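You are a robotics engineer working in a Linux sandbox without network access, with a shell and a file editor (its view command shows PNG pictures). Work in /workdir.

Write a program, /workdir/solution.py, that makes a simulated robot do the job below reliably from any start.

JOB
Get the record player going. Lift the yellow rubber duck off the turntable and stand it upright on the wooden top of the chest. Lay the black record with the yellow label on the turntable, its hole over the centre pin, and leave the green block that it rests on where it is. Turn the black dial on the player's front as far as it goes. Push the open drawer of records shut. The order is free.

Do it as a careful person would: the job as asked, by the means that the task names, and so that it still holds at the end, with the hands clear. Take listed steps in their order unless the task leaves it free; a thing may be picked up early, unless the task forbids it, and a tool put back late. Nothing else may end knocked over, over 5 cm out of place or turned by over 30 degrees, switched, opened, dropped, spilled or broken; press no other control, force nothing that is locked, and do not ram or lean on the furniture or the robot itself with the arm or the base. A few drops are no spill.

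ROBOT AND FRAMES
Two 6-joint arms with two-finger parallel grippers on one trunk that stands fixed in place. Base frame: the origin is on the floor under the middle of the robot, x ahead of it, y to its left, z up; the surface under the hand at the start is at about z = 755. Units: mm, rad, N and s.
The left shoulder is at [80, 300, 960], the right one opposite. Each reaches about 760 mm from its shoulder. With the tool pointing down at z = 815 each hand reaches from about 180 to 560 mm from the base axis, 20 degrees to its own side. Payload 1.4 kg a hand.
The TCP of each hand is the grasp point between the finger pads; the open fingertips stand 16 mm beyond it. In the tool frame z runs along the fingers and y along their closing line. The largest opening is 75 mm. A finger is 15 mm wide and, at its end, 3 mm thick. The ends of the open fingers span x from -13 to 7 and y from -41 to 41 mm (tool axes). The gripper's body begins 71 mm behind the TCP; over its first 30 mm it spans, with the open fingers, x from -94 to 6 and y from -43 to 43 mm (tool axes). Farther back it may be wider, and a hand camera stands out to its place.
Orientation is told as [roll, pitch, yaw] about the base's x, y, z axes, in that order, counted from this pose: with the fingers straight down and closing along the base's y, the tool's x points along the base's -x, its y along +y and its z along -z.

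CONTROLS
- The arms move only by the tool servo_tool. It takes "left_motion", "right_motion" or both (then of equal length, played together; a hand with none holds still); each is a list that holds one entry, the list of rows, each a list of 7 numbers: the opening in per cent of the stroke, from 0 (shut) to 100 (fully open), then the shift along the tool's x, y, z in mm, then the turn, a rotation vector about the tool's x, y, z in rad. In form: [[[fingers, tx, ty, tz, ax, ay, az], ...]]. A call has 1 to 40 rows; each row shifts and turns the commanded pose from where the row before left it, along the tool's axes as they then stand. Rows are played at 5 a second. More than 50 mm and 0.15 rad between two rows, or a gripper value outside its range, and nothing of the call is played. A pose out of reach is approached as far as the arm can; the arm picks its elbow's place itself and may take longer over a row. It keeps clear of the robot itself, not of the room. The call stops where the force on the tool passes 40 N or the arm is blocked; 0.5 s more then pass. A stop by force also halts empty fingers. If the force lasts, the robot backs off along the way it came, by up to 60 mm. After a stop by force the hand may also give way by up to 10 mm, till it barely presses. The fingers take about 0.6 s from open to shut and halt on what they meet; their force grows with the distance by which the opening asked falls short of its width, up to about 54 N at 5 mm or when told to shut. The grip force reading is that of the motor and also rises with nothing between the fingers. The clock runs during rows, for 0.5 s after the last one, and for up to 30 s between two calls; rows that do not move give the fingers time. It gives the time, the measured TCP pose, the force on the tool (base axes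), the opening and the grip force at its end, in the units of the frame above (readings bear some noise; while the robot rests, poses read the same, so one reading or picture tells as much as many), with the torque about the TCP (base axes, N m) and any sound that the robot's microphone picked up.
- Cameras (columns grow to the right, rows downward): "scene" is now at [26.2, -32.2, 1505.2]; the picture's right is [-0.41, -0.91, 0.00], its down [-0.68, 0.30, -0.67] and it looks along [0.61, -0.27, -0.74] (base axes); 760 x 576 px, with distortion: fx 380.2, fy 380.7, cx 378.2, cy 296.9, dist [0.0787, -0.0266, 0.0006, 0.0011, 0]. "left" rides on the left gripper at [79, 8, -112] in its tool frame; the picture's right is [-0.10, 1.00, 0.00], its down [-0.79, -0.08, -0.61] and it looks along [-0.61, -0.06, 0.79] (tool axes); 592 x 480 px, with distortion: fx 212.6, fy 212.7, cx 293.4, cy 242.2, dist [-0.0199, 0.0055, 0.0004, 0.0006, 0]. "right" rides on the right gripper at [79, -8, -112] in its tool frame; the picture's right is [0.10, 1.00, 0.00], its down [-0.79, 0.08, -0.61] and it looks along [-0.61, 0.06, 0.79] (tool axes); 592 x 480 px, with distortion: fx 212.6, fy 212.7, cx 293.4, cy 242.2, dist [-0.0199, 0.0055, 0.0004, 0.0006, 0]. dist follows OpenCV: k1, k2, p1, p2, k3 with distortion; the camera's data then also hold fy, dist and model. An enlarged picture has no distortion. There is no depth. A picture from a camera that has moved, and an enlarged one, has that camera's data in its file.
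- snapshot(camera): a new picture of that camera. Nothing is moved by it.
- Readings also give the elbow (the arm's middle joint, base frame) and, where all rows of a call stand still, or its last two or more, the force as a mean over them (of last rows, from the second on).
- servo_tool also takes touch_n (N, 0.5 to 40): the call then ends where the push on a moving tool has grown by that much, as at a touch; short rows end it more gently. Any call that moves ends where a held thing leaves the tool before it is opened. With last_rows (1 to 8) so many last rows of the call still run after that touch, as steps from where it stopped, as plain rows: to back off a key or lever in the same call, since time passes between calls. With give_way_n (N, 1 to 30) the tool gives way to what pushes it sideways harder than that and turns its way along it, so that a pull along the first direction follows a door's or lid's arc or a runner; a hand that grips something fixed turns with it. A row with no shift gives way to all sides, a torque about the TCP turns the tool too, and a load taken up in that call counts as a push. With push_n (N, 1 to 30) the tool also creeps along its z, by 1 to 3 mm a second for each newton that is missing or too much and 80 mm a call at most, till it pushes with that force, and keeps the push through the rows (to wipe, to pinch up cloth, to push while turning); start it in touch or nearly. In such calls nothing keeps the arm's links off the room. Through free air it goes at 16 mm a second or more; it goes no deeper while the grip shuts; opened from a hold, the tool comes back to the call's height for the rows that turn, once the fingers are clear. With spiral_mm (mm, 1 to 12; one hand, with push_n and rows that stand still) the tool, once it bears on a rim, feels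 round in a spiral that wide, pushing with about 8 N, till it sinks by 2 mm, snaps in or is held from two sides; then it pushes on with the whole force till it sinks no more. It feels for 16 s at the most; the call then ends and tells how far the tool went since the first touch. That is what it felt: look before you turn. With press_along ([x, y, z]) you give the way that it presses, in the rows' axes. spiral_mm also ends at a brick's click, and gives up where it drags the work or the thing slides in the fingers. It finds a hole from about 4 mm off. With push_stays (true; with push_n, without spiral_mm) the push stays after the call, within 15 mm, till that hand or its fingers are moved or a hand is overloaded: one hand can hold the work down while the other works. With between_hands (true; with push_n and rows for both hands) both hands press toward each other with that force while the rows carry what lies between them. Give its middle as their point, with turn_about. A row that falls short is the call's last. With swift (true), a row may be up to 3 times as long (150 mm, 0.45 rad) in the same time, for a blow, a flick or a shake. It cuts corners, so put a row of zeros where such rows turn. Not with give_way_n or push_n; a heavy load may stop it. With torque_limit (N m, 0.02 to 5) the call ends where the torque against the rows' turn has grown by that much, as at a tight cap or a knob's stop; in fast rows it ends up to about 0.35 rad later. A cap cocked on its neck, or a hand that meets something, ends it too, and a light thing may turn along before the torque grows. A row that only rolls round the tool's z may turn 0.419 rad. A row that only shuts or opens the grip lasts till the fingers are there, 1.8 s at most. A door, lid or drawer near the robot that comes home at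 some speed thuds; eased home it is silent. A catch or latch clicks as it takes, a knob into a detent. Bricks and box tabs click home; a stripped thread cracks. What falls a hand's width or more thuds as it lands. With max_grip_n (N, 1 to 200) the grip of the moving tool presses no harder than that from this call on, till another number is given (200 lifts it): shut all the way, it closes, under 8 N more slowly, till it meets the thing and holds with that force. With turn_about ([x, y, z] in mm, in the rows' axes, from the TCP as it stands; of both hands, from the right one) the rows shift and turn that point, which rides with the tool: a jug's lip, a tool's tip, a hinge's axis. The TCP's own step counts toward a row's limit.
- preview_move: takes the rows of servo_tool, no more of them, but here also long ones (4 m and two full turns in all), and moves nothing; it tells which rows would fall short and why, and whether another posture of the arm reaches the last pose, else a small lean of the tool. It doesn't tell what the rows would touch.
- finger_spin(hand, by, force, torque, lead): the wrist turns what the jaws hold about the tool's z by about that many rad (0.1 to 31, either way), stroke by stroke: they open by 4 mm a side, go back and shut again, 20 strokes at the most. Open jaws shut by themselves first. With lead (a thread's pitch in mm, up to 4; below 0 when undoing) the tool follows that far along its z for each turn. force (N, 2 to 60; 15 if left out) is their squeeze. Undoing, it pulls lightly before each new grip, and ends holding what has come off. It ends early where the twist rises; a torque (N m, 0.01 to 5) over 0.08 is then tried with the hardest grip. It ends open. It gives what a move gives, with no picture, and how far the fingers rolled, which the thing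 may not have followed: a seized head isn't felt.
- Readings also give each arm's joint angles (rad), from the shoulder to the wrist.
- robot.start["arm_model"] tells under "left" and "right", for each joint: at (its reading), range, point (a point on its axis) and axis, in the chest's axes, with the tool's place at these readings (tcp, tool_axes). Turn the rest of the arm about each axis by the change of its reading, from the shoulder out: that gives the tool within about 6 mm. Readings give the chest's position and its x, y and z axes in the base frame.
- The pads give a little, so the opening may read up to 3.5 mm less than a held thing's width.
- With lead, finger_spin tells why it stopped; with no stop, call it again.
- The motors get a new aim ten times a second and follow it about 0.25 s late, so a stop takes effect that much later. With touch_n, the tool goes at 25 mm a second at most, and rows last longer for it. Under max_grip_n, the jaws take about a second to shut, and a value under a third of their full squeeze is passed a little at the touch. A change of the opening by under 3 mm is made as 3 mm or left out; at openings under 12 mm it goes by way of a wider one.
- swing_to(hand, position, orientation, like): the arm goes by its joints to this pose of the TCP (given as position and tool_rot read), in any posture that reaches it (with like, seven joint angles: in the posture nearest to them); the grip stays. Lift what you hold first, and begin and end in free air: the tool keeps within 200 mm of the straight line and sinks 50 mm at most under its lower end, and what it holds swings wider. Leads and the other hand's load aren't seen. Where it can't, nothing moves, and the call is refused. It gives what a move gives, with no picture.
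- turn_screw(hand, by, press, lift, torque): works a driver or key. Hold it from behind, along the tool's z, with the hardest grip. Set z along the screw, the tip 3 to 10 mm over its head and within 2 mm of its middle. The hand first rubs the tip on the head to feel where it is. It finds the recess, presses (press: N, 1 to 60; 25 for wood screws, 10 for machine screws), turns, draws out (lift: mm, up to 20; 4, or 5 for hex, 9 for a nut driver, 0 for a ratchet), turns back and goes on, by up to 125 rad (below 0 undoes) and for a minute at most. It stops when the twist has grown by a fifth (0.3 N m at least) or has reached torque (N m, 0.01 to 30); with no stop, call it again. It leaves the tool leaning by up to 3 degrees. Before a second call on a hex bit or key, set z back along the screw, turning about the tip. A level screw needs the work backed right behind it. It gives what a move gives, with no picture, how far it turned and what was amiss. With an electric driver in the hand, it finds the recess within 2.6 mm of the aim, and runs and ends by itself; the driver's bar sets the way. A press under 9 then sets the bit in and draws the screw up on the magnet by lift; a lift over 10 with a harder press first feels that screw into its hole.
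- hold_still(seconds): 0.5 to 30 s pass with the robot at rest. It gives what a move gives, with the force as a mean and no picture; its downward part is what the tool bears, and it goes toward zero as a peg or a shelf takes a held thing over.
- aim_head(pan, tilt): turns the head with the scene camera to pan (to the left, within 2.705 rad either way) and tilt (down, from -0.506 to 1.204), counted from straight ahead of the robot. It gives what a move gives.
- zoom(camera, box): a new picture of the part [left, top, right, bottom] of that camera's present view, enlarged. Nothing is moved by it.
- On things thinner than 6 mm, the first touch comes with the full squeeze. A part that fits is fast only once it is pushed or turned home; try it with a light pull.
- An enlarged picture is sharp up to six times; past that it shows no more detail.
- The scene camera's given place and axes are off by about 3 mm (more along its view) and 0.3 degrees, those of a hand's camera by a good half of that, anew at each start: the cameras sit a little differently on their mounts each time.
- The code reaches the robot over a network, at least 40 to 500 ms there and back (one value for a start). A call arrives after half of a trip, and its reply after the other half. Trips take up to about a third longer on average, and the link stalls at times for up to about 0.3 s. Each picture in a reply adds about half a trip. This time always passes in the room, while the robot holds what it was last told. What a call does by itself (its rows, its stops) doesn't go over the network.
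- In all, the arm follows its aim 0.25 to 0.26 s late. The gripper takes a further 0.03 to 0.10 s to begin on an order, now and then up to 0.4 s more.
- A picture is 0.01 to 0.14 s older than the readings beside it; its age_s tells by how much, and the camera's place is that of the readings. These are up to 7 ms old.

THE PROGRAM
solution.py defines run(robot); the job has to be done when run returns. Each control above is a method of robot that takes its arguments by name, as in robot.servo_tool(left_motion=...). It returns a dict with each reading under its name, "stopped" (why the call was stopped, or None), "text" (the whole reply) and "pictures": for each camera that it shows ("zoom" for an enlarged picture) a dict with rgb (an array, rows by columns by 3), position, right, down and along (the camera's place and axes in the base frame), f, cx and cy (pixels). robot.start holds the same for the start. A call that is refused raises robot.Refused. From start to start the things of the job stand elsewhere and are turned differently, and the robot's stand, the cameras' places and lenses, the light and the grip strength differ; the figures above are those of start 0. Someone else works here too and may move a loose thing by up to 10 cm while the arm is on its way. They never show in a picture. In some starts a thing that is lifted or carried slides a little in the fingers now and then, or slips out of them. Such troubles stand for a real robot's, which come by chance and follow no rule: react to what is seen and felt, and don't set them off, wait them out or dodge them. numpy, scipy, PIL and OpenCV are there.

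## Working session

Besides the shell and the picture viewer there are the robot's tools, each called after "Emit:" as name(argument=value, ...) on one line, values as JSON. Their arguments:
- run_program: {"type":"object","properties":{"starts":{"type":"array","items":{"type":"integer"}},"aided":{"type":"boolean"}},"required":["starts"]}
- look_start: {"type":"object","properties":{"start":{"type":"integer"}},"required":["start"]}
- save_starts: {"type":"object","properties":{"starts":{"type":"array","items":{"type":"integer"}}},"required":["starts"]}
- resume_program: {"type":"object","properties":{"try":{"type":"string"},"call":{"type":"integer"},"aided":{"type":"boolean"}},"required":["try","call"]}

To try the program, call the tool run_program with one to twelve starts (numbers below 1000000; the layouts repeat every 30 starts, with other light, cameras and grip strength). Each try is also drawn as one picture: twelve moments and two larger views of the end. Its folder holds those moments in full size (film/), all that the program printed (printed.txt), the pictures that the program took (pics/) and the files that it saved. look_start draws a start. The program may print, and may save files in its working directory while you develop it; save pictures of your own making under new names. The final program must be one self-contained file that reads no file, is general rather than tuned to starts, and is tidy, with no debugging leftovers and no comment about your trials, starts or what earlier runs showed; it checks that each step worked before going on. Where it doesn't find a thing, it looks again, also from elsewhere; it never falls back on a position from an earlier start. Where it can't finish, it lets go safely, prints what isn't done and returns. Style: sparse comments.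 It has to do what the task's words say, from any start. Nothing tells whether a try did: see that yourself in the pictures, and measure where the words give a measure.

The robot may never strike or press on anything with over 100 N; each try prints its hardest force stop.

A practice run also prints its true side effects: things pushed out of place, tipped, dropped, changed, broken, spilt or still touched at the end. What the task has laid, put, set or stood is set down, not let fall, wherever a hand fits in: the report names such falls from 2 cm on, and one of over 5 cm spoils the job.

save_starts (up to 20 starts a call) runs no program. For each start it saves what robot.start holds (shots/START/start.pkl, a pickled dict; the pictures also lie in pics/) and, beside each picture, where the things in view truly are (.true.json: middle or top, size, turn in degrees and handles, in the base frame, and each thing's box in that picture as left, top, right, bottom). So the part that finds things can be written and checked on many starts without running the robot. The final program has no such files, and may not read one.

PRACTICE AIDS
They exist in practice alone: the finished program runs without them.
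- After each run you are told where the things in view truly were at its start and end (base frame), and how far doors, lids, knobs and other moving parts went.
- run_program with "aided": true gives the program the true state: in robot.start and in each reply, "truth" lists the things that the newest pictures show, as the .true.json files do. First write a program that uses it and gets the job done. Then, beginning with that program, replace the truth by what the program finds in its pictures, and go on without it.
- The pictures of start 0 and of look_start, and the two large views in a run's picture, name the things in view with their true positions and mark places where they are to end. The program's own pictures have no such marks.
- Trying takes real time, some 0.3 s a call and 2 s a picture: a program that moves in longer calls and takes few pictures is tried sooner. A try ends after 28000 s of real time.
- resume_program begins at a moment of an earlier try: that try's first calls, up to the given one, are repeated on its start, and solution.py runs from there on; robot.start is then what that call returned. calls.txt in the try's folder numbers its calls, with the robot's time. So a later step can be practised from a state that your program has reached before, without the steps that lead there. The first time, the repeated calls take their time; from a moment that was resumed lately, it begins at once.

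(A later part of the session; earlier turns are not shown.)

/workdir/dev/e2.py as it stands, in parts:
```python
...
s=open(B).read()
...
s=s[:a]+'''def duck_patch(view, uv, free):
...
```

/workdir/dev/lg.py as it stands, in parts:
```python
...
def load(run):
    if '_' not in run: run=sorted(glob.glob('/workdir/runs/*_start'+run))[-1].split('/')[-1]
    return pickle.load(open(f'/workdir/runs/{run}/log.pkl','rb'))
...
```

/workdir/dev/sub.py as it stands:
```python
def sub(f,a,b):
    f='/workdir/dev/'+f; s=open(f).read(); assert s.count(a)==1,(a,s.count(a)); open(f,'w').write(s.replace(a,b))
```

```bash
cd /workdir/dev; sed -n 431,900p src/c_job.py; cat hook.py; cat mk.sh; cat lg.py
```

```text
            if self.sight_duck():
                return arm.line(p[i] + self.duck - seen_at, axes[i], step=10, within=3)
        raise Hitch('the duck does not stay in its place')

    def sight_duck(self):
        """Tells whether the duck is still where it was."""
        view, before = self.hide_clutter(self.sight_player()[0]), self.duck
        found = fit_duck(view, before, 1, self.duck_yaw)
        if found[0] < 0.75 or np.linalg.norm(found[1] - before) > 12:
            found = max(found, find_duck(view), key=lambda f: f[0])
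        if found[0] < 0.66:
            raise Hitch('the duck is not where it was')
        _, self.duck, self.duck_yaw = found
        return np.linalg.norm(self.duck - before) < 15

    def duck_spot(self):
        """A pose that stands the held duck on free wood, away from the record."""
        (foot, up), axes = self.hold, self.arm.pose()[1]
        axes = tilted(axes @ up).T @ axes
        x, y, swing, tip = combinations(np.arange(290, 590, 30), np.arange(-90, 181, 30),
                                        sweep_of(-120, 120, 10), rad([0, 4, 8, 12]))
        axes = turn(np.outer(swing, UP)) @ turn(np.outer(tip, unit(np.cross(UP, axes[:, 2])))) @ axes
        p = np.stack([x, y, 15 * np.sin(tip) - foot @ up], 1)
        merit = self.rate([(p, axes), (p - 50 * axes[..., 2] + 20 * UP, axes)], ('chest',), opening=60)
        merit -= 80 * tip + 4 * np.abs(swing) + 0.06 * np.hypot(x - 330, y - 140)
        if self.record is not None:
            merit -= 2 * np.maximum(185 - np.linalg.norm((p - self.record)[:, :2], axis=1), 0)
        i = self.best(merit, 'a free place for the duck')
        return p[i], axes[i]

    def pick_duck(self):
        arm = self.arm
        for _ in range(5):
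            if self.duck is None or not (angle := self.helpful_turn()) or not self.wheel(angle):
                break
            self.survey()
        if self.duck is None:
            raise Hitch('the duck is not in sight')
        arm.grip(STROKE)
        self.reach_for_duck()
        arm.grip(0, max_grip_n=20)
        if not LEAST_WIDTH['duck'] < arm.width < 60:
            raise Hitch('the fingers missed the duck')
        p, axes = arm.pose()
        parts = self.duck + DUCK[:, :3] @ turn(self.duck_yaw * UP).T
        arm.load = np.c_[(parts - p) @ axes, [30, 21, 20]]
        self.held, self.hold, self.duck = 'duck', ((self.duck - p) @ axes, UP @ axes), None
        self.platter_bare, self.duck_set_down = True, False
        arm.line(p + 35 * UP - 10 * axes[:, 2])

    def move_duck(self):
        arm = self.arm
        if not self.held:
            self.pick_duck()
        self.check_hold()
        p, axes = self.duck_spot()
        self.go(p + 40 * UP, axes, gap=22)
        self.check_hold()
        arm.line(p + 8 * UP, axes, step=8, within=4)
        arm.line(p - 5 * UP, axes, step=4)
        self.check_hold()
        self.held, self.duck, arm.load = None, p + axes @ self.hold[0], None
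        self.duck_set_down = True
        arm.grip(66, rows=3)
        arm.line(p - 65 * axes[:, 2] + 25 * UP)

    # ------------------------------------------------------------ the record

    def record_axes(self):
        return EYE if self.record_normal[2] > LEVEL else tilted(self.record_normal)

    def record_grasps(self, heading, pitch, roll, bias):
        """Poses that pinch the rim; bias is the angle from the fingers to the record's centre."""
        axes, lean = tool_axes(heading, pitch, roll), self.record_axes()
        inward = np.cos(bias)[:, None] * axes[..., 2] + np.sin(bias)[:, None] * axes[..., 0]
        tilt = np.arccos(np.abs(axes[:, 2, 1]))
        p = self.record + (np.outer(40 * np.tan(tilt), UP) - 74 * inward) @ lean.T
        outside, axes = p - 45 * unit(inward * FLAT) @ lean.T, lean @ axes
        merit = self.rate([(outside, axes), (p, axes), (p + 30 * UP, axes)], ('record',), opening=50)
        return p, outside, axes, merit - 90 * tilt - 600 * np.maximum(tilt - rad(11), 0)

    def record_rests(self, heading, pitch, roll, hold):
        """Poses that lean the record's far rim on the mat; hold is its centre in tool axes."""
        axes = tool_axes(heading, pitch, roll)
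        tilt = np.arccos(np.abs(axes[:, 2, 1]))
        p = np.outer(MAT + 1 + RECORD * np.sin(tilt), UP) - (axes @ hold[..., None])[..., 0]
        p[:, 2] = np.maximum(p[:, 2], MAT + 8)
        merit = self.rate([(p + 35 * UP, axes), (p, axes), (p + 45 * unit(p * FLAT), axes)],
                          ('turntable', 'player'), enough=12, opening=30, load=NO_LOAD)
        return p, axes, merit - 120 * tilt

    def plan_record(self):
        heading, pitch, lean = combinations(sweep_of(20, 239, 3), sweep_of(2, 12.5, 1.5), rad([-4, 0, 4]))
        plans = []
        for side, bias in zip(*combinations([-np.pi / 2, np.pi / 2], sweep_of(-30, 60, 15))):
            p, outside, axes, merit = self.record_grasps(heading, pitch, side + lean, bias + 0 * lean)
            hold = 74 * np.array([np.sin(bias), 0, np.cos(bias)])
            rest, rest_axes, ease = self.record_rests(heading, pitch, side + lean, hold)
            k = ease.argmax()
            twist = self.arm.solve(p, axes)[0][:, 5] - self.arm.solve(rest[k], rest_axes[k])[0][5]
            merit += ease[k] - 8 * abs(bias - 0.2) - 8 * np.maximum(np.abs(twist) - 1.5, 0)
            i = merit.argmax()
            plans.append((merit[i], side, bias, heading[i], outside[i], axes[i]))
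        return plans[self.best(np.array([plan[0] for plan in plans]), 'the record')][1:]

    def sight_record(self):
        """Tells whether the record is still where it was."""
        view, _ = self.sight_player()
        close, before = self.enlarge('right', view, self.record, 85), self.record
        spread = variances(.02, .02, .001, 6, 6, 4) * (1 if self.record_normal[2] > LEVEL else 9)
        found = fit_label(close, before, spread, self.record_axes()[:, 2], tries=1000, blur=2.)
        for picture in (close, view):
            if found[0] < 0.75:
                found = max(found, find_label(picture, (None, before[2])), key=lambda f: f[0])
        if found[0] < 0.4:
            raise Hitch('the record is not where it was')
        _, self.record, self.record_normal = found
        return np.linalg.norm(self.record - before) < 20

    def pick_record(self):
        arm = self.arm
        for _ in range(4):
            side, bias, heading, outside, axes = self.plan_record()
            arm.grip(STROKE)
            self.go(outside + 45 * self.record_axes()[:, 2], axes)
            if self.sight_record():
                break
        else:
            raise Hitch('the record does not stay in its place')
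        swing, pitch, lean, shift = combinations(sweep_of(-15, 15, 1.5), sweep_of(2, 13, 1),
                                                 sweep_of(-4, 4, 2), rad([-8, 0, 8]))
        choice = np.array([heading + swing, pitch, side + lean, bias + shift])
        merit = self.record_grasps(*choice)[3] - 20 * np.abs(swing) - 20 * np.abs(shift)
        choice = choice[:, [self.best(merit, 'the record')]]
        p, outside, axes, _ = (part[0] for part in self.record_grasps(*choice))
        normal = self.record_axes()[:, 2]
        gap = 127 * np.tan(np.arccos(abs(normal @ axes[:, 1]))) + 13
        arm.grip(np.clip(2 * gap, 40, STROKE))
        sink = max(gap - STROKE / 2, 0) * normal
        rise = np.clip(35 + (self.record - outside - axes @ CAMERA) @ normal, 12, 45)
        arm.line(outside + rise * normal, axes)
        if not self.sight_record():
            raise Hitch('the record is not where it was')
        p, outside, axes, _ = (part[0] for part in self.record_grasps(*choice))
        arm.line(outside - sink, axes, step=8, within=3)
        arm.line(p - sink, axes, step=8, within=2.5)
        hold = (self.record - arm.pose()[0]) @ arm.pose()[1] * [1, 0, 1]
        arm.grip(0, rows=6, max_grip_n=200)
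        arm.load = np.c_[hold + circle(RECORD - 2, 16)[:, [0, 2, 1]], np.full(16, 4)]
        self.held, self.hold, self.label_up_roll, self.record = 'record', hold, side, None
        self.check_hold()
        arm.line(p + 30 * UP, step=8)
        arm.line(p + 70 * UP)

    def show_record(self, p, axes):
        """Carries the record to where the head camera sees its label, as near to this pose as can be."""
        x, y, z, swing = combinations(np.arange(0, 361, 30), np.arange(-60, 91, 30), [0, 40, 80],
                                      sweep_of(-45, 75, 15))
        centre = p + axes @ self.hold + np.stack([x, y, z], 1)
        turned = turn(np.outer(swing, UP)) @ axes
        places = centre - turned @ self.hold
        q = self.arm.solve(places, turned)[0]
        seen = np.clip(self.sight_gaps(q, centre[:, None] + circle(LABEL, 8)), -10, 10).sum(1)
        detour = np.linalg.norm(q - self.arm.solve(p, axes)[0], axis=1)
        i = self.best(self.rate([(places, turned)]) + 0.6 * (seen - 80) - 15 * detour, 'the turntable')
        self.go(places[i], turned[i], gap=25)

    def sight_hold(self):
        """Corrects the held record's centre, in tool axes, by the head camera."""
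        self.check_hold()
        self.sight_player()
        p, axes = self.arm.pose()
        guess, normal = p + axes @ self.hold, axes[:, 1] * np.sign(axes[2, 1])
        view = self.enlarge('scene', self.look('scene'), guess, 90)
        share, centre, _ = fit_label(view, guess, variances(.02, .02, .001, 10, 10, 1), normal)
        if share > 0.35:
            self.hold = (centre - p) @ axes

    def place_record(self):
        arm, side = self.arm, self.label_up_roll
        heading, pitch, lean = combinations(sweep_of(20, 238, 2), sweep_of(2, 13, 1), sweep_of(-4, 4, 2))
        p, axes, merit = self.record_rests(heading, pitch, side + lean, self.hold)
        i = self.best(merit, 'the turntable')
        self.show_record(p[i] + 50 * UP, axes[i])
        self.sight_hold()
        p, axes, merit = self.record_rests(heading, pitch, side + lean, self.hold)
        i = self.best(merit - 30 * np.abs(heading - heading[i]), 'the turntable')
        self.go(p[i] + 50 * UP, axes[i], gap=25)
        arm.line(p[i] + 20 * UP, axes[i], within=3)
        self.sight_hold()
        p, axes, _ = (part[0] for part in self.record_rests(heading[[i]], pitch[[i]], side + lean[[i]], self.hold))
        arm.line(p + 10 * UP, axes, step=5, within=2)
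        arm.line(p, axes, step=4, within=3)
        p, axes = arm.pose()
        self.held, arm.load = None, None
        arm.grip(np.clip(2 * (p[2] + 16 * axes[2, 2] - MAT - 5), 14, 44), rows=6)
        away = -unit(axes @ self.hold * FLAT)
        arm.line(p + 45 * away, axes, step=6)
        self.record = (MAT + 1) * UP
        arm.line(p + 55 * away + 40 * UP, axes)

    def lay_record(self):
        if not self.held:
            if self.record is None:
                raise Hitch('the record is not in sight')
            self.pick_record()
        self.place_record()

    def seat_record(self):
        """Slides a record that rides on the pin home. Only a pull in line with the pin leaves the platter still."""
        offset = self.record * FLAT
        if np.linalg.norm(offset) < 3:
            offset = 3 * unit(self.arm.shoulder * FLAT)
        radii = np.add.outer([-75, -60, -45, 35, 50, 65], (1 - STROKE_PARTS) * (np.linalg.norm(offset) + 5))
        if not self.rub(radii[..., None] * unit(offset) + MAT * UP, least=0):
            self.wheel((bearing(self.arm.shoulder) - bearing(offset) + np.pi / 2) % np.pi - np.pi / 2)

    # ------------------------------------------------------------ the drawer and the dial

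    def shut_drawer(self):
        arm = self.arm
        x, z, swing, pitch, dip, roll = combinations([70., 100., 130., 160.], [-130., -85.], sweep_of(-30, 45, 15),
                                                     sweep_of(10, 50, 5), rad([0, 12, 24]), sweep_of(-180, 150, 30))

        def poses(out, dip):
            axes = tool_axes(np.pi / 2 + swing, pitch + dip, roll)
            return np.stack([x, 0 * x + DRAWER_FRONT - out, z], 1) - 16 * axes[..., 2], axes

        gap, first, last = self.drawer, poses(self.drawer + 28, dip), poses(0, 0)
        merit = self.rate([first, poses(gap, 0.7 * dip)], ('drawer',), opening=0)
        self.drawer = 0.
        merit += self.rate([poses(12, 0), last], ('drawer', 'chest'), 40, opening=0)
        self.drawer = gap
        i = self.best(merit - 20 * np.abs(swing) - 10 * pitch - 25 * dip - 0.05 * x, 'the drawer')
        shut, axes = last[0][i], last[1][i]
        arm.grip(0, max_grip_n=20)
        self.go(first[0][i], first[1][i])
        stopped = arm.line(shut - 12 * BACK, axes, step=7, may_stop=True)
        left = []
        while not stopped and len(left) < 26 and arm.force[1] > -34:
            off = shut - arm.pose()[0]
            left.append(off[1])
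            if left[-1] < -18 or len(left) > 3 and left[-1] < 8 and left[-4] - left[-1] < 4:
                break
            shift = np.clip(0.5 * off[1], 5, 14) * BACK + 0.2 * off * [1, 0, 1]
            stopped = arm.urge(shift, step=np.clip(off[1] / 12, 1.5, 4))
        self.drawer = 10 + max(shut[1] - arm.pose()[0][1], 0)
        arm.line(shut - (35 + self.drawer) * BACK + 15 * UP, axes, may_stop=True)

    def sight_dial(self):
        angle = dial_angle(self.enlarge('right', self.sight_player()[0], DIAL, 40))
        self.dial = self.dial if angle is None else angle
        return self.dial_turned()

    def turn_dial(self):
        """One stroke: all the way and a little past the stop, or part of it where the wrist has no room."""
        arm = self.arm
        need, tilts = DIAL_STOP + rad(16) - self.dial, sweep_of(-60, 60, 7.5)
        sweep, roll, first, last = combinations(sorted({need, min(need, rad(42))}),
                                                self.dial + sweep_of(-180, 170, 10), tilts, tilts)

        def poses(done, back=0., i=slice(None)):
            tilt = first[i] + done * (last[i] - first[i])
            axes = turn(np.multiply.outer(roll[i] + done * sweep[i], BACK)) @ tool_axes(np.pi / 2, tilt, 0)
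            return DIAL + (5 - back) * BACK - axes @ [-1, 0, 9], axes

        def merits():
            stages = [poses(0, 45)] + [poses(done) for done in np.linspace(0, 1, 5)] + [poses(1, 35)]
            merit = self.rate(stages, ('dial', 'player'), 18, opening=40) - 30 * (need - sweep)
            merit -= 25 * np.abs(last - first) + 15 * (first ** 2 + last ** 2)
            return merit - 14 * np.abs(np.sin(roll - roll[0]))

        i = self.best(merits(), 'the dial')
        arm.grip(46)
        self.go(*poses(0, 50, i))
        self.sight_player()
        i = self.best(merits() - 30 * angle_between(poses(0, 0, i)[1], poses(0)[1]), 'the dial')
        arm.line(*poses(0, 32, i), within=3)
        if self.sight_dial():
            return
        arm.line(*poses(0, 24, i), step=6, within=2)
        arm.line(*poses(0, 2, i), step=6, within=3)
        arm.urge(4 * BACK)
        arm.grip(0, max_grip_n=25)
        if arm.width < 4:
            raise Hitch('the fingers missed the dial')
        arm.heard = ''
        arm.trace(*poses(np.linspace(0.05, 1, 20), -3, i), step=12, may_stop=True)
        self.dial_home |= 'click' in arm.heard or need < rad(24)
        self.dial = DIAL_STOP if self.dial_home else self.dial + sweep[i] / 2
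        arm.grip(44, rows=3)
        arm.line(*poses(1, 40, i), step=8)
        self.sight_dial()

    # ------------------------------------------------------------ the whole

    def drawer_shut(self):
        return self.drawer <= 4

    def duck_placed(self):
        return self.duck_set_down and self.duck is not None and floor_under(self.duck) == 0

    def record_seated(self):
        return self.record is not None and np.hypot(*self.record[:2]) < 3.5 and self.record_normal[2] > np.cos(rad(2.5))

    def record_astray(self):
        on_mat = self.record is not None and floor_under(self.record) == MAT and self.record[2] < MAT + 22
        return on_mat and not self.record_seated()

    def dial_turned(self):
        return self.dial_home and self.dial > DIAL_STOP - rad(15)

    def open_steps(self):
        steps = [(self.shut_drawer, self.drawer_shut, 'the drawer is not shut'),
                 (self.move_duck, self.duck_placed, 'the duck is not stood on the chest'),
                 (self.lay_record, self.record_seated, 'the record is not on the pin'),
                 (self.turn_dial, self.dial_turned, 'the dial is not at its stop')]
        return {step: complaint for step, done, complaint in steps if not done()}

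    def next_step(self, tries):
        """The record needs a bare platter, and the dial, which sets it spinning, comes last."""
        if self.held:
            steps = [self.move_duck if self.held == 'duck' else self.lay_record]
        else:
            steps = list(self.open_steps())
        barred = [] if self.platter_bare else [self.lay_record, self.turn_dial]
        if self.record_astray():
            steps = [self.seat_record if step == self.lay_record else step for step in steps if step not in barred]
            barred = [self.turn_dial]
        return next((step for step in steps if tries[step] < TRIES and step not in barred), None)

    def recover(self):
        arm = self.arm
        with suppress(Hitch):
            self.check_hold()
        with suppress(Hitch):
            if not self.held and arm.opening == 0 and arm.width > 0.5:
                arm.grip(min(arm.width + 25, STROKE), rows=3)
            self.back_off()

    def let_go(self):
        """Lowers what the hand still holds onto whatever is under it, and draws the hand away."""
        arm = self.arm
        p, axes = arm.pose()
        middle = p + axes @ arm.load[:, :3].mean(0)
        p = p + (np.clip(middle, (-60, -90, 0), (580, 160, 0)) - middle) * FLAT
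        arm.line(p, step=8, may_stop=True)
        depths = np.arange(0., 400., 3.)
        gaps = self.clearance(allowed(arm.solve(p - np.outer(depths, UP), axes)[0]))
        p = p - depths[np.argmax(gaps < 1)] * UP
        arm.line(p, step=5, may_stop=True)
        self.held, arm.load = None, None
        arm.grip(min(arm.width + 25, STROKE), rows=6)
        arm.line(p - 60 * axes[:, 2], step=8, may_stop=True)

    def attempt(self, action):
        try:
            action()
            return True
        except (Hitch, self.robot.Refused, ValueError, IndexError, cv2.error) as hitch:
            print(f'Hitch: {hitch}.')
            q = self.arm.q
            self.recover()
            self.snags += [q] if isinstance(hitch, Snag) else []
            return False

    def work(self):
        self.attempt(self.survey)
        if not any(self.attempt(self.calibrate) for _ in range(2)):
            return
        tries = Counter()
        while step := self.next_step(tries):
            tries[step] += 1
            self.attempt(step)
            if self.held and tries[step] == TRIES:
                self.attempt(self.let_go)
            if not self.held and not self.attempt(self.survey):
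                self.attempt(self.survey)


def run(robot):
    job = Job(robot)
    try:
        job.locate_player()
    except (Hitch, robot.Refused) as hitch:
        print(f'Stopped: {hitch}.')
    else:
        job.work()
    complaints = job.open_steps().values()
    print('Not done: ' + '; '.join(complaints) + '.' if complaints else 'Done.')

# ---- dev only
import pickle as _pk, time as _time, sys as _sys
np.set_printoptions(precision=1,suppress=True,linewidth=220)
_LOG=[]; _J=[]; _TF=[]; _TR={}
_d=np.degrees
_LAY={('music chest top','top'):(230,58,0),('record player','centre'):(40,0,42.4),('tone arm pivot','centre'):(155,85,99),('record player dial','centre'):(145,-145.7,40),('turntable','top'):(0,0,84),('cards drawer','handles'):(446,-180.6,-124.2)}
def _truth(out):
    if 'truth' not in out: return ''
    T={}
    for t in out['truth']: T.setdefault(t['name'],{}).update(t)
    if not _TF:
        K=[(v,np.ravel(T[n][k])) for (n,k),v in _LAY.items() if k in T.get(n,{})]
        if len(K)<3: return ''
        A=np.array([k[0] for k in K]);B=np.array([k[1] for k in K]); a=A-A.mean(0); b=B-B.mean(0)
        R=turn(UP*np.arctan2((a[:,0]*b[:,1]-a[:,1]*b[:,0]).sum(),(a[:,:2]*b[:,:2]).sum())); _TF.extend([B.mean(0)-R@A.mean(0),R])
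    s=''
    for n,t in T.items():
        if n in('rubber duck','valse record','block of soap'): v='%s y%.0f t%s'%(np.round((t['centre']-_TF[0])@_TF[1]).astype(int),(t['yaw']-_d(np.arctan2(_TF[1][1,0],_TF[1][0,0]))+180)%360-180,t['tilt'])
        elif n in('records drawer','record player dial','tone arm pivot','tone arm'): v='%.0f'%t['now']
        else: continue
        if _TR.get(n)!=v: _TR[n]=v; s+=' TRUE %s %s'%(n.split()[-1],v)
    return s
def _pack(out):
    o=dict(out)
    if o.get('pictures'): o['pictures']={k:dict(p,rgb=cv2.imencode('.png',p['rgb'])[1]) for k,p in o['pictures'].items()}
    return o
class _Spy:
    def __init__(s,r): s.r=r; s.start=r.start; s.Refused=r.Refused; s.n=0; print(_truth(r.start))
    def __getattr__(s,k):
        def f(**kw):
            out=getattr(s.r,k)(**kw); s.n+=1
            fr=_sys._getframe(1); names=[]
            while fr and len(names)<7: names.append(fr.f_code.co_name); fr=fr.f_back
            tag='<'.join(n for n in names if n not in ('send','g','run','_run','follow','trace','<module>','look','enlarge','_run_code','work'))
            a=_J[0].arm
            _LOG.append((k,kw,_pack(out),tag,dict(origin=a.origin,frame=a.frame,error=a.error,doubt=a.doubt,load=a.load,**{n:getattr(_J[0],n) for n in('duck','duck_yaw','record','block','drawer')},eye=_J[0].eye_fit and (_J[0].eye_fit.x,_J[0].eye_fit.pivot))))
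            if k=='servo_tool' and 'right_motion' in kw:
                old=a.reply; a.reply=out; p,R=a.pose(); q=a.q; a.reply=old
                print('  #%d t%.0f'%(s.n,out['time_s']),tag[:30],len(kw['right_motion'][0]),'p',p,'F',np.round(np.array(out['right_contact_force'])@a.frame).astype(int),'T',np.round(np.array(out['right_torque'])@a.frame*100).astype(int),'w',out['right_width'],round(out['right_grasp_force']),'q',np.round(q*100).astype(int),out['stopped'] or '',[l for l in out['text'].split('\n') if 'sound' in l.lower() or 'short' in l or 'heard' in l] or '')
            elif k in('snapshot','zoom'): print('  #%d'%s.n,k,kw['camera'],tag[:30],_truth(out))
            return out
        return f
def _wrap(owner,name,show):
    f=getattr(owner,name,None) if not isinstance(owner,dict) else owner.get(name)
    if f is None: return
    def g(*a,**k):
        t=_time.process_time(); r=f(*a,**k); t=_time.process_time()-t; s=show(a,r)
        if s or t>1: print(name,s,'[%.1fs]'%t if t>1 else '')
        return r
    if isinstance(owner,dict): owner[name]=g
    else: setattr(owner,name,g)
def _ax(R): return 'az %.0f pitch %.0f yz %.1f'%(_d(np.arctan2(R[1,2],R[0,2])),_d(np.arcsin(-R[2,2])),_d(np.arcsin(R[2,1])))
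_G=globals()
_wrap(_G,'find_label',lambda a,r:'%.2f %s n %s'%(r[0],r[1],_d(r[2][:2])))

_wrap(_G,'find_duck',lambda a,r:'%.2f %s %.0f'%(r[0],r[1],_d(r[2])))
_wrap(_G,'fit_duck',lambda a,r:'%.2f %s %.0f'%(r[0],r[1],_d(r[2])) if a[2]!=15 else '')
_wrap(_G,'drawer_gap',lambda a,r:str(r))
_wrap(_G,'dial_angle',lambda a,r:str(r and _d(r)))
_wrap(Arm,'learn',lambda a,r:'%s %s'%(np.round(a[0].error[:15]*1e3).astype(int),a[0].error[15:]))
_wrap(Job,'survey',lambda a,r:'duck %s %.0f record %s n %s drawer %.1f'%(a[0].duck,_d(a[0].duck_yaw),a[0].record,_d(a[0].record_normal[:2]),a[0].drawer))
_wrap(Job,'sight_duck',lambda a,r:'' if r else 'MOVED')
_wrap(Job,'sight_record',lambda a,r:'' if r else 'MOVED')
_wrap(Job,'sight_hold',lambda a,r:str(a[0].hold))
_wrap(Job,'helpful_turn',lambda a,r:'%.0f'%_d(r))
_wrap(Arm,'anchor',lambda a,r:str(np.round((a[0].q-a[0].aim)*1e3)))

_wrap(Job,'duck_spot',lambda a,r:'%s %s'%(r[0],_ax(r[1])))
_wrap(Job,'plan_record',lambda a,r:'side %.0f bias %.0f %s'%(_d(r[0]),_d(r[1]),_ax(r[4])))
_wrap(Job,'go',lambda a,r:'%s %s'%(a[1],_ax(a[2])))
_wrap(Job,'route',lambda a,r:'')
_wrap(_G,'fit_player',lambda a,f:'' if len(a)>3 else '%.0f/%d %s %s strain %.0f'%(f.support,f.seen,_d(f.x[:3]),f.x[3:],f.strain(f.x)))
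_b=Job.best
Job.best=staticmethod(lambda m,w:(print('best',w,'%.0f'%m.max()),_b(m,w))[1])
_i=Job.__init__
def _init(s,r): _i(s,r); _J.append(s)
Job.__init__=_init
_run=run
def run(robot):
    import contextlib
    with open('dev.txt','w') as f, contextlib.redirect_stdout(f):
        try: _run(_Spy(robot))
        finally: _pk.dump((robot.start,_LOG),open('log.pkl','wb'))
    print(''.join(l for l in open('dev.txt') if 'MOVED' in l or l[0].isupper())[:600])
#!/bin/bash
cd /workdir/dev; cat src/a_arm.py src/b_see.py src/c_job.py > main.py; cat main.py "$@" > ../solution.py
import pickle,sys,glob
exec(open('/workdir/dev/main.py').read())
np.set_printoptions(precision=1,suppress=True,linewidth=200); d=np.degrees
def load(run):
    if '_' not in run: run=sorted(glob.glob('/workdir/runs/*_start'+run))[-1].split('/')[-1]
    return pickle.load(open(f'/workdir/runs/{run}/log.pkl','rb'))
def bgr(p,g=.7): return np.clip((p['rgb'][:,:,::-1]/255.)**g*255,0,255).astype(np.uint8).copy()
def tile(ims,cols,w,out='/workdir/dev/t.jpg'):
    h=int(w*.8); ims=[cv2.resize(i,(w,h),interpolation=cv2.INTER_AREA) for i in ims]
    while len(ims)%cols: ims.append(ims[0]*0)
    cv2.imwrite(out,np.vstack([np.hstack(ims[i:i+cols]) for i in range(0,len(ims),cols)]))
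def pic(L,n):
    p=list(L[n-1][2]['pictures'].values())[0]
    return p if p['rgb'].ndim==3 else dict(p,rgb=cv2.imdecode(p['rgb'],1))
def job_at(st,L,n):
    class R: start=st
    j=Job(R); S=L[n-1][4]
    for a in (j.arm,j.spare):
        a.origin,a.frame=S['origin'],S['frame']; a.reply=([st]+[l[2] for l in L[:n] if 'right_width' in l[2]])[-1]
    j.arm.error,j.arm.doubt,j.arm.load=S['error'],S['doubt'],S['load']; j.arm.opening=j.arm.width
    for k in ('duck','duck_yaw','record','block','drawer'): setattr(j,k,S[k])
    if S['eye']: j.eye_fit=EdgeFit(None,None,None,None,S['eye'][1],np.eye(6)); j.eye_fit.x=S['eye'][0]
    return j
def view_at(st,L,n):
    j=job_at(st,L,n); cam=L[n-1][1]['camera']; m=n
    while L[m-1][0]!='snapshot' or L[m-1][1]['camera']!=cam: m-=1
    return j,j.view_of(cam,pic(L,n),View(pic(L,m)).white)
def draw(p,fit):
    im=bgr(p); im[...,0]=np.where(fit.free<.5,np.minimum(im[...,0].astype(int)+60,255),im[...,0])
    P,uv,t,n=fit.visible(fit.x); off,tr=fit.offsets(uv,t,n,2)
    for u,k in zip(uv,tr*np.exp(-.5*off**2)): cv2.circle(im,tuple(np.round(u*8).astype(int)),10,(0,255,0) if k>.4 else (0,0,255),-1,cv2.LINE_AA,3)
    return im
def dbox(im,v,lo,hi,c=(0,0,255),p=np.zeros(3),A=np.eye(3)):
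    import itertools
    C=np.array(list(itertools.product(*zip(lo,hi))),float)
    for a,b in itertools.combinations(C,2):
        if (a!=b).sum()==1: cv2.polylines(im,[v.project(p+np.linspace(a,b,8)@A.T).astype(np.int32)],False,c,1,cv2.LINE_AA)
def dballs(im,v,C,R,c=(0,255,0)):
    for x,r in zip(C,R):
        dd=(x-v.position)@v.axes[:,2]
        if dd>r: cv2.circle(im,tuple(int(k) for k in v.project(x)),int(v.focal[0]*r/dd),c,1,cv2.LINE_AA)
if __name__=='__main__':
    st,L=load(sys.argv[1]); tile([bgr(pic(L,int(n))) for n in sys.argv[4:]],int(sys.argv[2]),int(sys.argv[3]))
```

```bash
cd /workdir/dev; python - <<'E'
from sub import sub
sub('hook.py',"""            elif k in('snapshot','zoom'):""","""            elif k in ('servo_tool','swing_to'): print('  #%d'%s.n,k,tag[:30],np.round(out['left_joint angles'],3).tolist(),out['stopped'],[l for l in out['text'].split('\\n') if 'reach' in l or 'short' in l])
            elif k in('snapshot','zoom'):""")
E
./mk.sh hook.py
```

```text
(no output)
```

Emit:
run_program(starts=[208,210], aided=true)

```text
start 208: the program ran to its end; ended at 4 s after 2 calls; force stops 0; side effects: none; picture: runs/031_start208/film.png
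truly, at the start (base frame, mm): rubber duck middle [749.0, -84.0, 874.0], turned -16.0 degrees; music chest top top [631.0, -254.0, 752.0], turned -134.0 degrees; valse record middle [470.0, -250.0, 813.0], turned -44.0 degrees; turntable top [750.0, -48.0, 836.0], turned -134.0 degrees; record player dial middle [544.0, -51.0, 792.0], turned to 0.0 degrees (shut 0.0, open 60.0); records drawer middle [698.0, -17.0, 624.0], slid to 70.0 (shut 0.0, open 299.0); block of soap middle [470.0, -250.0, 782.0], turned -44.0 degrees; cards drawer middle [447.0, -376.0, 624.0], slid to 0.0 (shut 0.0, open 299.0); tone arm middle [663.0, -181.0, 867.0], turned to -13.6 degrees (shut -14.0, open 0.0); tone arm pivot middle [703.0, -219.0, 851.0], turned to 0.0 degrees (shut 0.0, open 36.0); record player cord middle [773.0, -325.0, 769.0]; record player plug middle [786.0, -404.0, 852.0], turned -134.0 degrees; record player middle [722.0, -77.0, 795.0], turned -134.0 degrees; maps drawer middle [447.0, -376.0, 472.0], slid to 0.0 (shut 0.0, open 299.0); tango record middle [596.0, -51.0, 588.0], turned -36.0 degrees; turntable middle [750.0, -48.0, 831.0], turned to 0.0 degrees (shut 0.0, open 360.0)
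truly, at the end (base frame, mm): rubber duck middle [749.0, -84.0, 874.0], turned -16.0 degrees; music chest top top [631.0, -254.0, 752.0], turned -134.0 degrees; valse record middle [470.0, -250.0, 813.0], turned -44.0 degrees; turntable top [750.0, -48.0, 836.0], turned -134.0 degrees; record player dial middle [544.0, -51.0, 792.0], turned to 0.0 degrees (shut 0.0, open 60.0); records drawer middle [698.0, -17.0, 624.0], slid to 70.0 (shut 0.0, open 299.0); block of soap middle [470.0, -250.0, 782.0], turned -44.0 degrees; cards drawer middle [447.0, -376.0, 624.0], slid to 0.0 (shut 0.0, open 299.0); tone arm middle [663.0, -181.0, 867.0], turned to -13.6 degrees (shut -14.0, open 0.0); tone arm pivot middle [703.0, -219.0, 851.0], turned to 0.0 degrees (shut 0.0, open 36.0); record player cord middle [773.0, -325.0, 769.0]; record player plug middle [786.0, -404.0, 852.0], turned -134.0 degrees; record player middle [722.0, -77.0, 795.0], turned -134.0 degrees; maps drawer middle [447.0, -376.0, 472.0], slid to 0.0 (shut 0.0, open 299.0); tango record middle [596.0, -51.0, 588.0], turned -36.0 degrees; turntable middle [750.0, -48.0, 831.0], turned to 0.0 degrees (shut 0.0, open 360.0)
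truly, parts that move: record player dial turns from 0 (shut) to 60 (open) degrees: 0 at the start, 0 to 0 on the way, 0 at the end; records drawer slides from 0 (shut) to 299 (open) mm: 70 at the start, 70 to 70 on the way, 70 at the end; cards drawer slides from 0 (shut) to 299 (open) mm: 0 at the start, 0 to 0 on the way, 0 at the end; tone arm turns from -14 (shut) to 0 (open) degrees: -13.6 at the start, -13.6 to -13.6 on the way, -13.6 at the end; tone arm pivot turns from 0 (shut) to 36 (open) degrees: 0 at the start, 0 to 0 on the way, 0 at the end; maps drawer slides from 0 (shut) to 299 (open) mm: 0 at the start, 0 to 0 on the way, 0 at the end; turntable turns from 0 (shut) to 360 (open) degrees: 0 at the start, 0 to 0 on the way, 0 at the end
Stopped: the left arm was short of its pose.
Not done: the drawer is not shut; the duck is not stood on the chest; the record is not on the pin; the dial is not at its stop.

start 210: the program ran to its end; ended at 268 s after 144 calls; force stops 0; side effects: rubber duck was dragged, not carried; picture: runs/031_start210/film.png
truly, at the start (base frame, mm): rubber duck middle [789.0, -113.0, 876.0], turned 90.0 degrees; music chest top top [692.0, -283.0, 755.0], turned -129.0 degrees; valse record middle [531.0, -294.0, 816.0], turned -39.0 degrees; turntable top [794.0, -69.0, 839.0], turned -129.0 degrees; record player dial middle [589.0, -88.0, 795.0], turned to 0.0 degrees (shut 0.0, open 60.0); records drawer middle [739.0, -42.0, 626.0], slid to 70.0 (shut 0.0, open 299.0); block of soap middle [531.0, -294.0, 785.0], turned -39.0 degrees; cards drawer middle [519.0, -420.0, 626.0], slid to 0.0 (shut 0.0, open 299.0); tone arm middle [719.0, -208.0, 869.0], turned to -13.6 degrees (shut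 -14.0, open 0.0); tone arm pivot middle [761.0, -243.0, 854.0], turned to 0.0 degrees (shut 0.0, open 36.0); record player middle [768.0, -100.0, 797.0], turned -129.0 degrees; tango record middle [641.0, -85.0, 590.0], turned -31.0 degrees; maps drawer middle [519.0, -420.0, 474.0], slid to 0.0 (shut 0.0, open 299.0)
truly, at the end (base frame, mm): rubber duck middle [749.0, -73.0, 876.0], turned 10.0 degrees; music chest top top [692.0, -283.0, 755.0], turned -129.0 degrees; valse record middle [531.0, -294.0, 816.0], turned -39.0 degrees; turntable top [794.0, -69.0, 839.0], turned 151.0 degrees; record player dial middle [589.0, -88.0, 795.0], turned to 0.0 degrees (shut 0.0, open 60.0); records drawer middle [793.0, -87.0, 626.0], slid to -0.0 (shut 0.0, open 299.0); tone arm middle [719.0, -208.0, 869.0], turned to -13.7 degrees (shut -14.0, open 0.0)
truly, parts that move: record player dial turns from 0 (shut) to 60 (open) degrees: 0 at the start, 0 to 0 on the way, 0 at the end; records drawer slides from 0 (shut) to 299 (open) mm: 70 at the start, -0 to 70 on the way, -0 at the end; cards drawer slides from 0 (shut) to 299 (open) mm: 0 at the start, 0 to 0 on the way, 0 at the end; tone arm turns from -14 (shut) to 0 (open) degrees: -13.6 at the start, -13.7 to -13.6 on the way, -13.7 at the end; tone arm pivot turns from 0 (shut) to 36 (open) degrees: 0 at the start, 0 to 0 on the way, 0 at the end; maps drawer slides from 0 (shut) to 299 (open) mm: 0 at the start, 0 to 0 on the way, 0 at the end; turntable turns from 0 (shut) to 360 (open) degrees: 0 at the start, -3.9 to 81.7 on the way, 79.8 at the end; candles drawer slides from 0 (shut) to 299 (open) mm: 0 at the start, 0 to 0 on the way, 0 at the end
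Hitch: the right hand did not get to its place.
Hitch: the right hand did not get to its place.
Hitch: the right hand did not get to its place.
Hitch: the right hand did not get to its place.
Hitch: the right hand did not get to its place.
Not done: the duck is not stood on the chest; the record is not on the pin; the dial is not at its stop.
```

```bash
cd /workdir; cat runs/031_start208/dev.txt; cd dev; python - <<'E'
from lg import *
st,L=load('031_start208')
print(st['text'][:1500])
print(L[0][2]['text'])
print(np.array(L[0][1]['left_motion'][0]).round(3).tolist())
print(L[1][2]['text'])
E
```

```text
 TRUE duck [ 26  24 122] y118 t1 TRUE record [340 -60  61] y90 t0 TRUE dial 0 TRUE drawer 70 TRUE soap [340 -60  30] y90 t0 TRUE arm -14 TRUE pivot 0
  #1 servo_tool locate_player [-0.49, -0.691, 0.0, 2.396, 0.894, 1.574, 0.014] None ["left hand out of reach, approached as far as the arm can: row 10 (row 10: the arm would meet the robot's body; short by 3.0 mm and 0.017 rad)"]
  #2 swing_to anchor<locate_player [-0.49, -0.691, 0.0, 2.395, 0.895, 1.574, 0.016] None []
anchor [ 0.  0. -1.  1.  0.  2.] 
Stopped: the left arm was short of its pose.
Not done: the drawer is not shut; the duck is not stood on the chest; the record is not on the pin; the dial is not at its stop.
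time_s: 0.0
left_position: [393.4, 301.0, 891.7]
left_tool_rot: [0.007, 0.014, -0.005]
left_contact_force: [0.1, 1.1, -0.7]
left_torque: [0.01, -0.04, -0.03]
left_width: 75.0
left_grasp_force: 0.1
left_joint angles: [0.0, 0.461, 0.0, 1.613, 1.084, 1.578, -0.005]
left_elbow: [196.7, 300.1, 1197.0]
right_position: [397.4, -299.6, 884.4]
right_tool_rot: [-0.005, -0.002, 0.008]
right_contact_force: [0.2, 0.7, -0.2]
right_torque: [-0.01, -0.01, 0.01]
right_width: 75.0
right_grasp_force: 0.1
right_joint angles: [0.003, 0.468, 0.0, 1.628, 1.044, 1.576, -0.005]
right_elbow: [199.0, -299.1, 1196.1]
chest position: [0.0, 0.0, 960.1]
chest axes: [[1.0, 0.0, 0.0], [0.0, 1.0, 0.0], [0.0, 0.0, 1.0]]
head pan, tilt: [-0.667, 0.915]
time_s: 2.6
left_position: [226.9, 388.9, 961.9]
left_tool_rot: [-0.005, -0.545, 0.506]
left_contact_force: [2.3, 0.0, 2.7]
left_torque: [0.0, 0.09, 0.08]
left_width: 75.0
left_grasp_force: 0.0
left_joint angles: [-0.49, -0.691, 0.0, 2.396, 0.894, 1.574, 0.014]
left_elbow: [-71.0, 230.3, 1163.1]
left hand out of reach, approached as far as the arm can: row 10 (row 10: the arm would meet the robot's body; short by 3.0 mm and 0.017 rad)
right_position: [397.4, -299.4, 884.4]
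right_tool_rot: [-0.005, -0.002, 0.01]
right_contact_force: [-0.4, 0.4, 0.3]
right_torque: [0.01, -0.01, 0.01]
right_width: 75.0
right_grasp_force: 0.0
right_joint angles: [0.005, 0.468, 0.0, 1.628, 1.044, 1.576, -0.005]
right_elbow: [199.0, -299.1, 1196.1]
left joints allow a turn about the tool's z of: [2.094, -2.094]
chest position: [0.0, 0.0, 960.1]
chest axes: [[1.0, 0.0, 0.0], [0.0, 1.0, 0.0], [0.0, 0.0, 1.0]]
head pan, tilt: [-0.667, 0.915]
[[100.0, 13.812, 17.251, -19.919, 0.001, -0.064, -0.057], [100.0, 13.675, 14.915, -16.757, -0.002, -0.056, -0.052], [100.0, 13.977, 14.14, -14.999, -0.004, -0.056, -0.051], [100.0, 14.173, 13.34, -13.2, -0.007, -0.056, -0.051], [100.0, 14.263, 12.533, -11.368, -0.01, -0.056, -0.05], [100.0, 14.251, 11.842, -9.51, -0.013, -0.056, -0.049], [100.0, 14.14, 11.253, -7.627, -0.016, -0.056, -0.047], [100.0, 13.933, 10.521, -5.726, -0.019, -0.056, -0.046], [100.0, 13.618, 9.846, -3.824, -0.021, -0.056, -0.045], [100.0, 13.196, 9.242, -1.927, -0.024, -0.056, -0.043]]
time_s: 3.5
left_position: [226.8, 388.7, 962.0]
left_tool_rot: [-0.007, -0.543, 0.508]
left_contact_force: [0.3, 0.1, 0.1]
left_torque: [-0.02, 0.0, 0.01]
left_width: 75.0
left_grasp_force: 0.1
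left_joint angles: [-0.49, -0.691, 0.0, 2.395, 0.895, 1.574, 0.016]
left_elbow: [-71.0, 230.3, 1163.1]
right_position: [397.4, -299.4, 884.4]
right_tool_rot: [-0.005, -0.002, 0.01]
right_contact_force: [0.3, -0.2, -0.5]
right_torque: [-0.02, -0.03, 0.01]
right_width: 75.0
right_grasp_force: 0.2
right_joint angles: [0.005, 0.468, 0.0, 1.628, 1.044, 1.576, -0.005]
right_elbow: [199.0, -299.1, 1196.1]
chest position: [0.0, 0.0, 960.1]
chest axes: [[1.0, 0.0, 0.0], [0.0, 1.0, 0.0], [0.0, 0.0, 1.0]]
head pan, tilt: [-0.667, 0.915]
```

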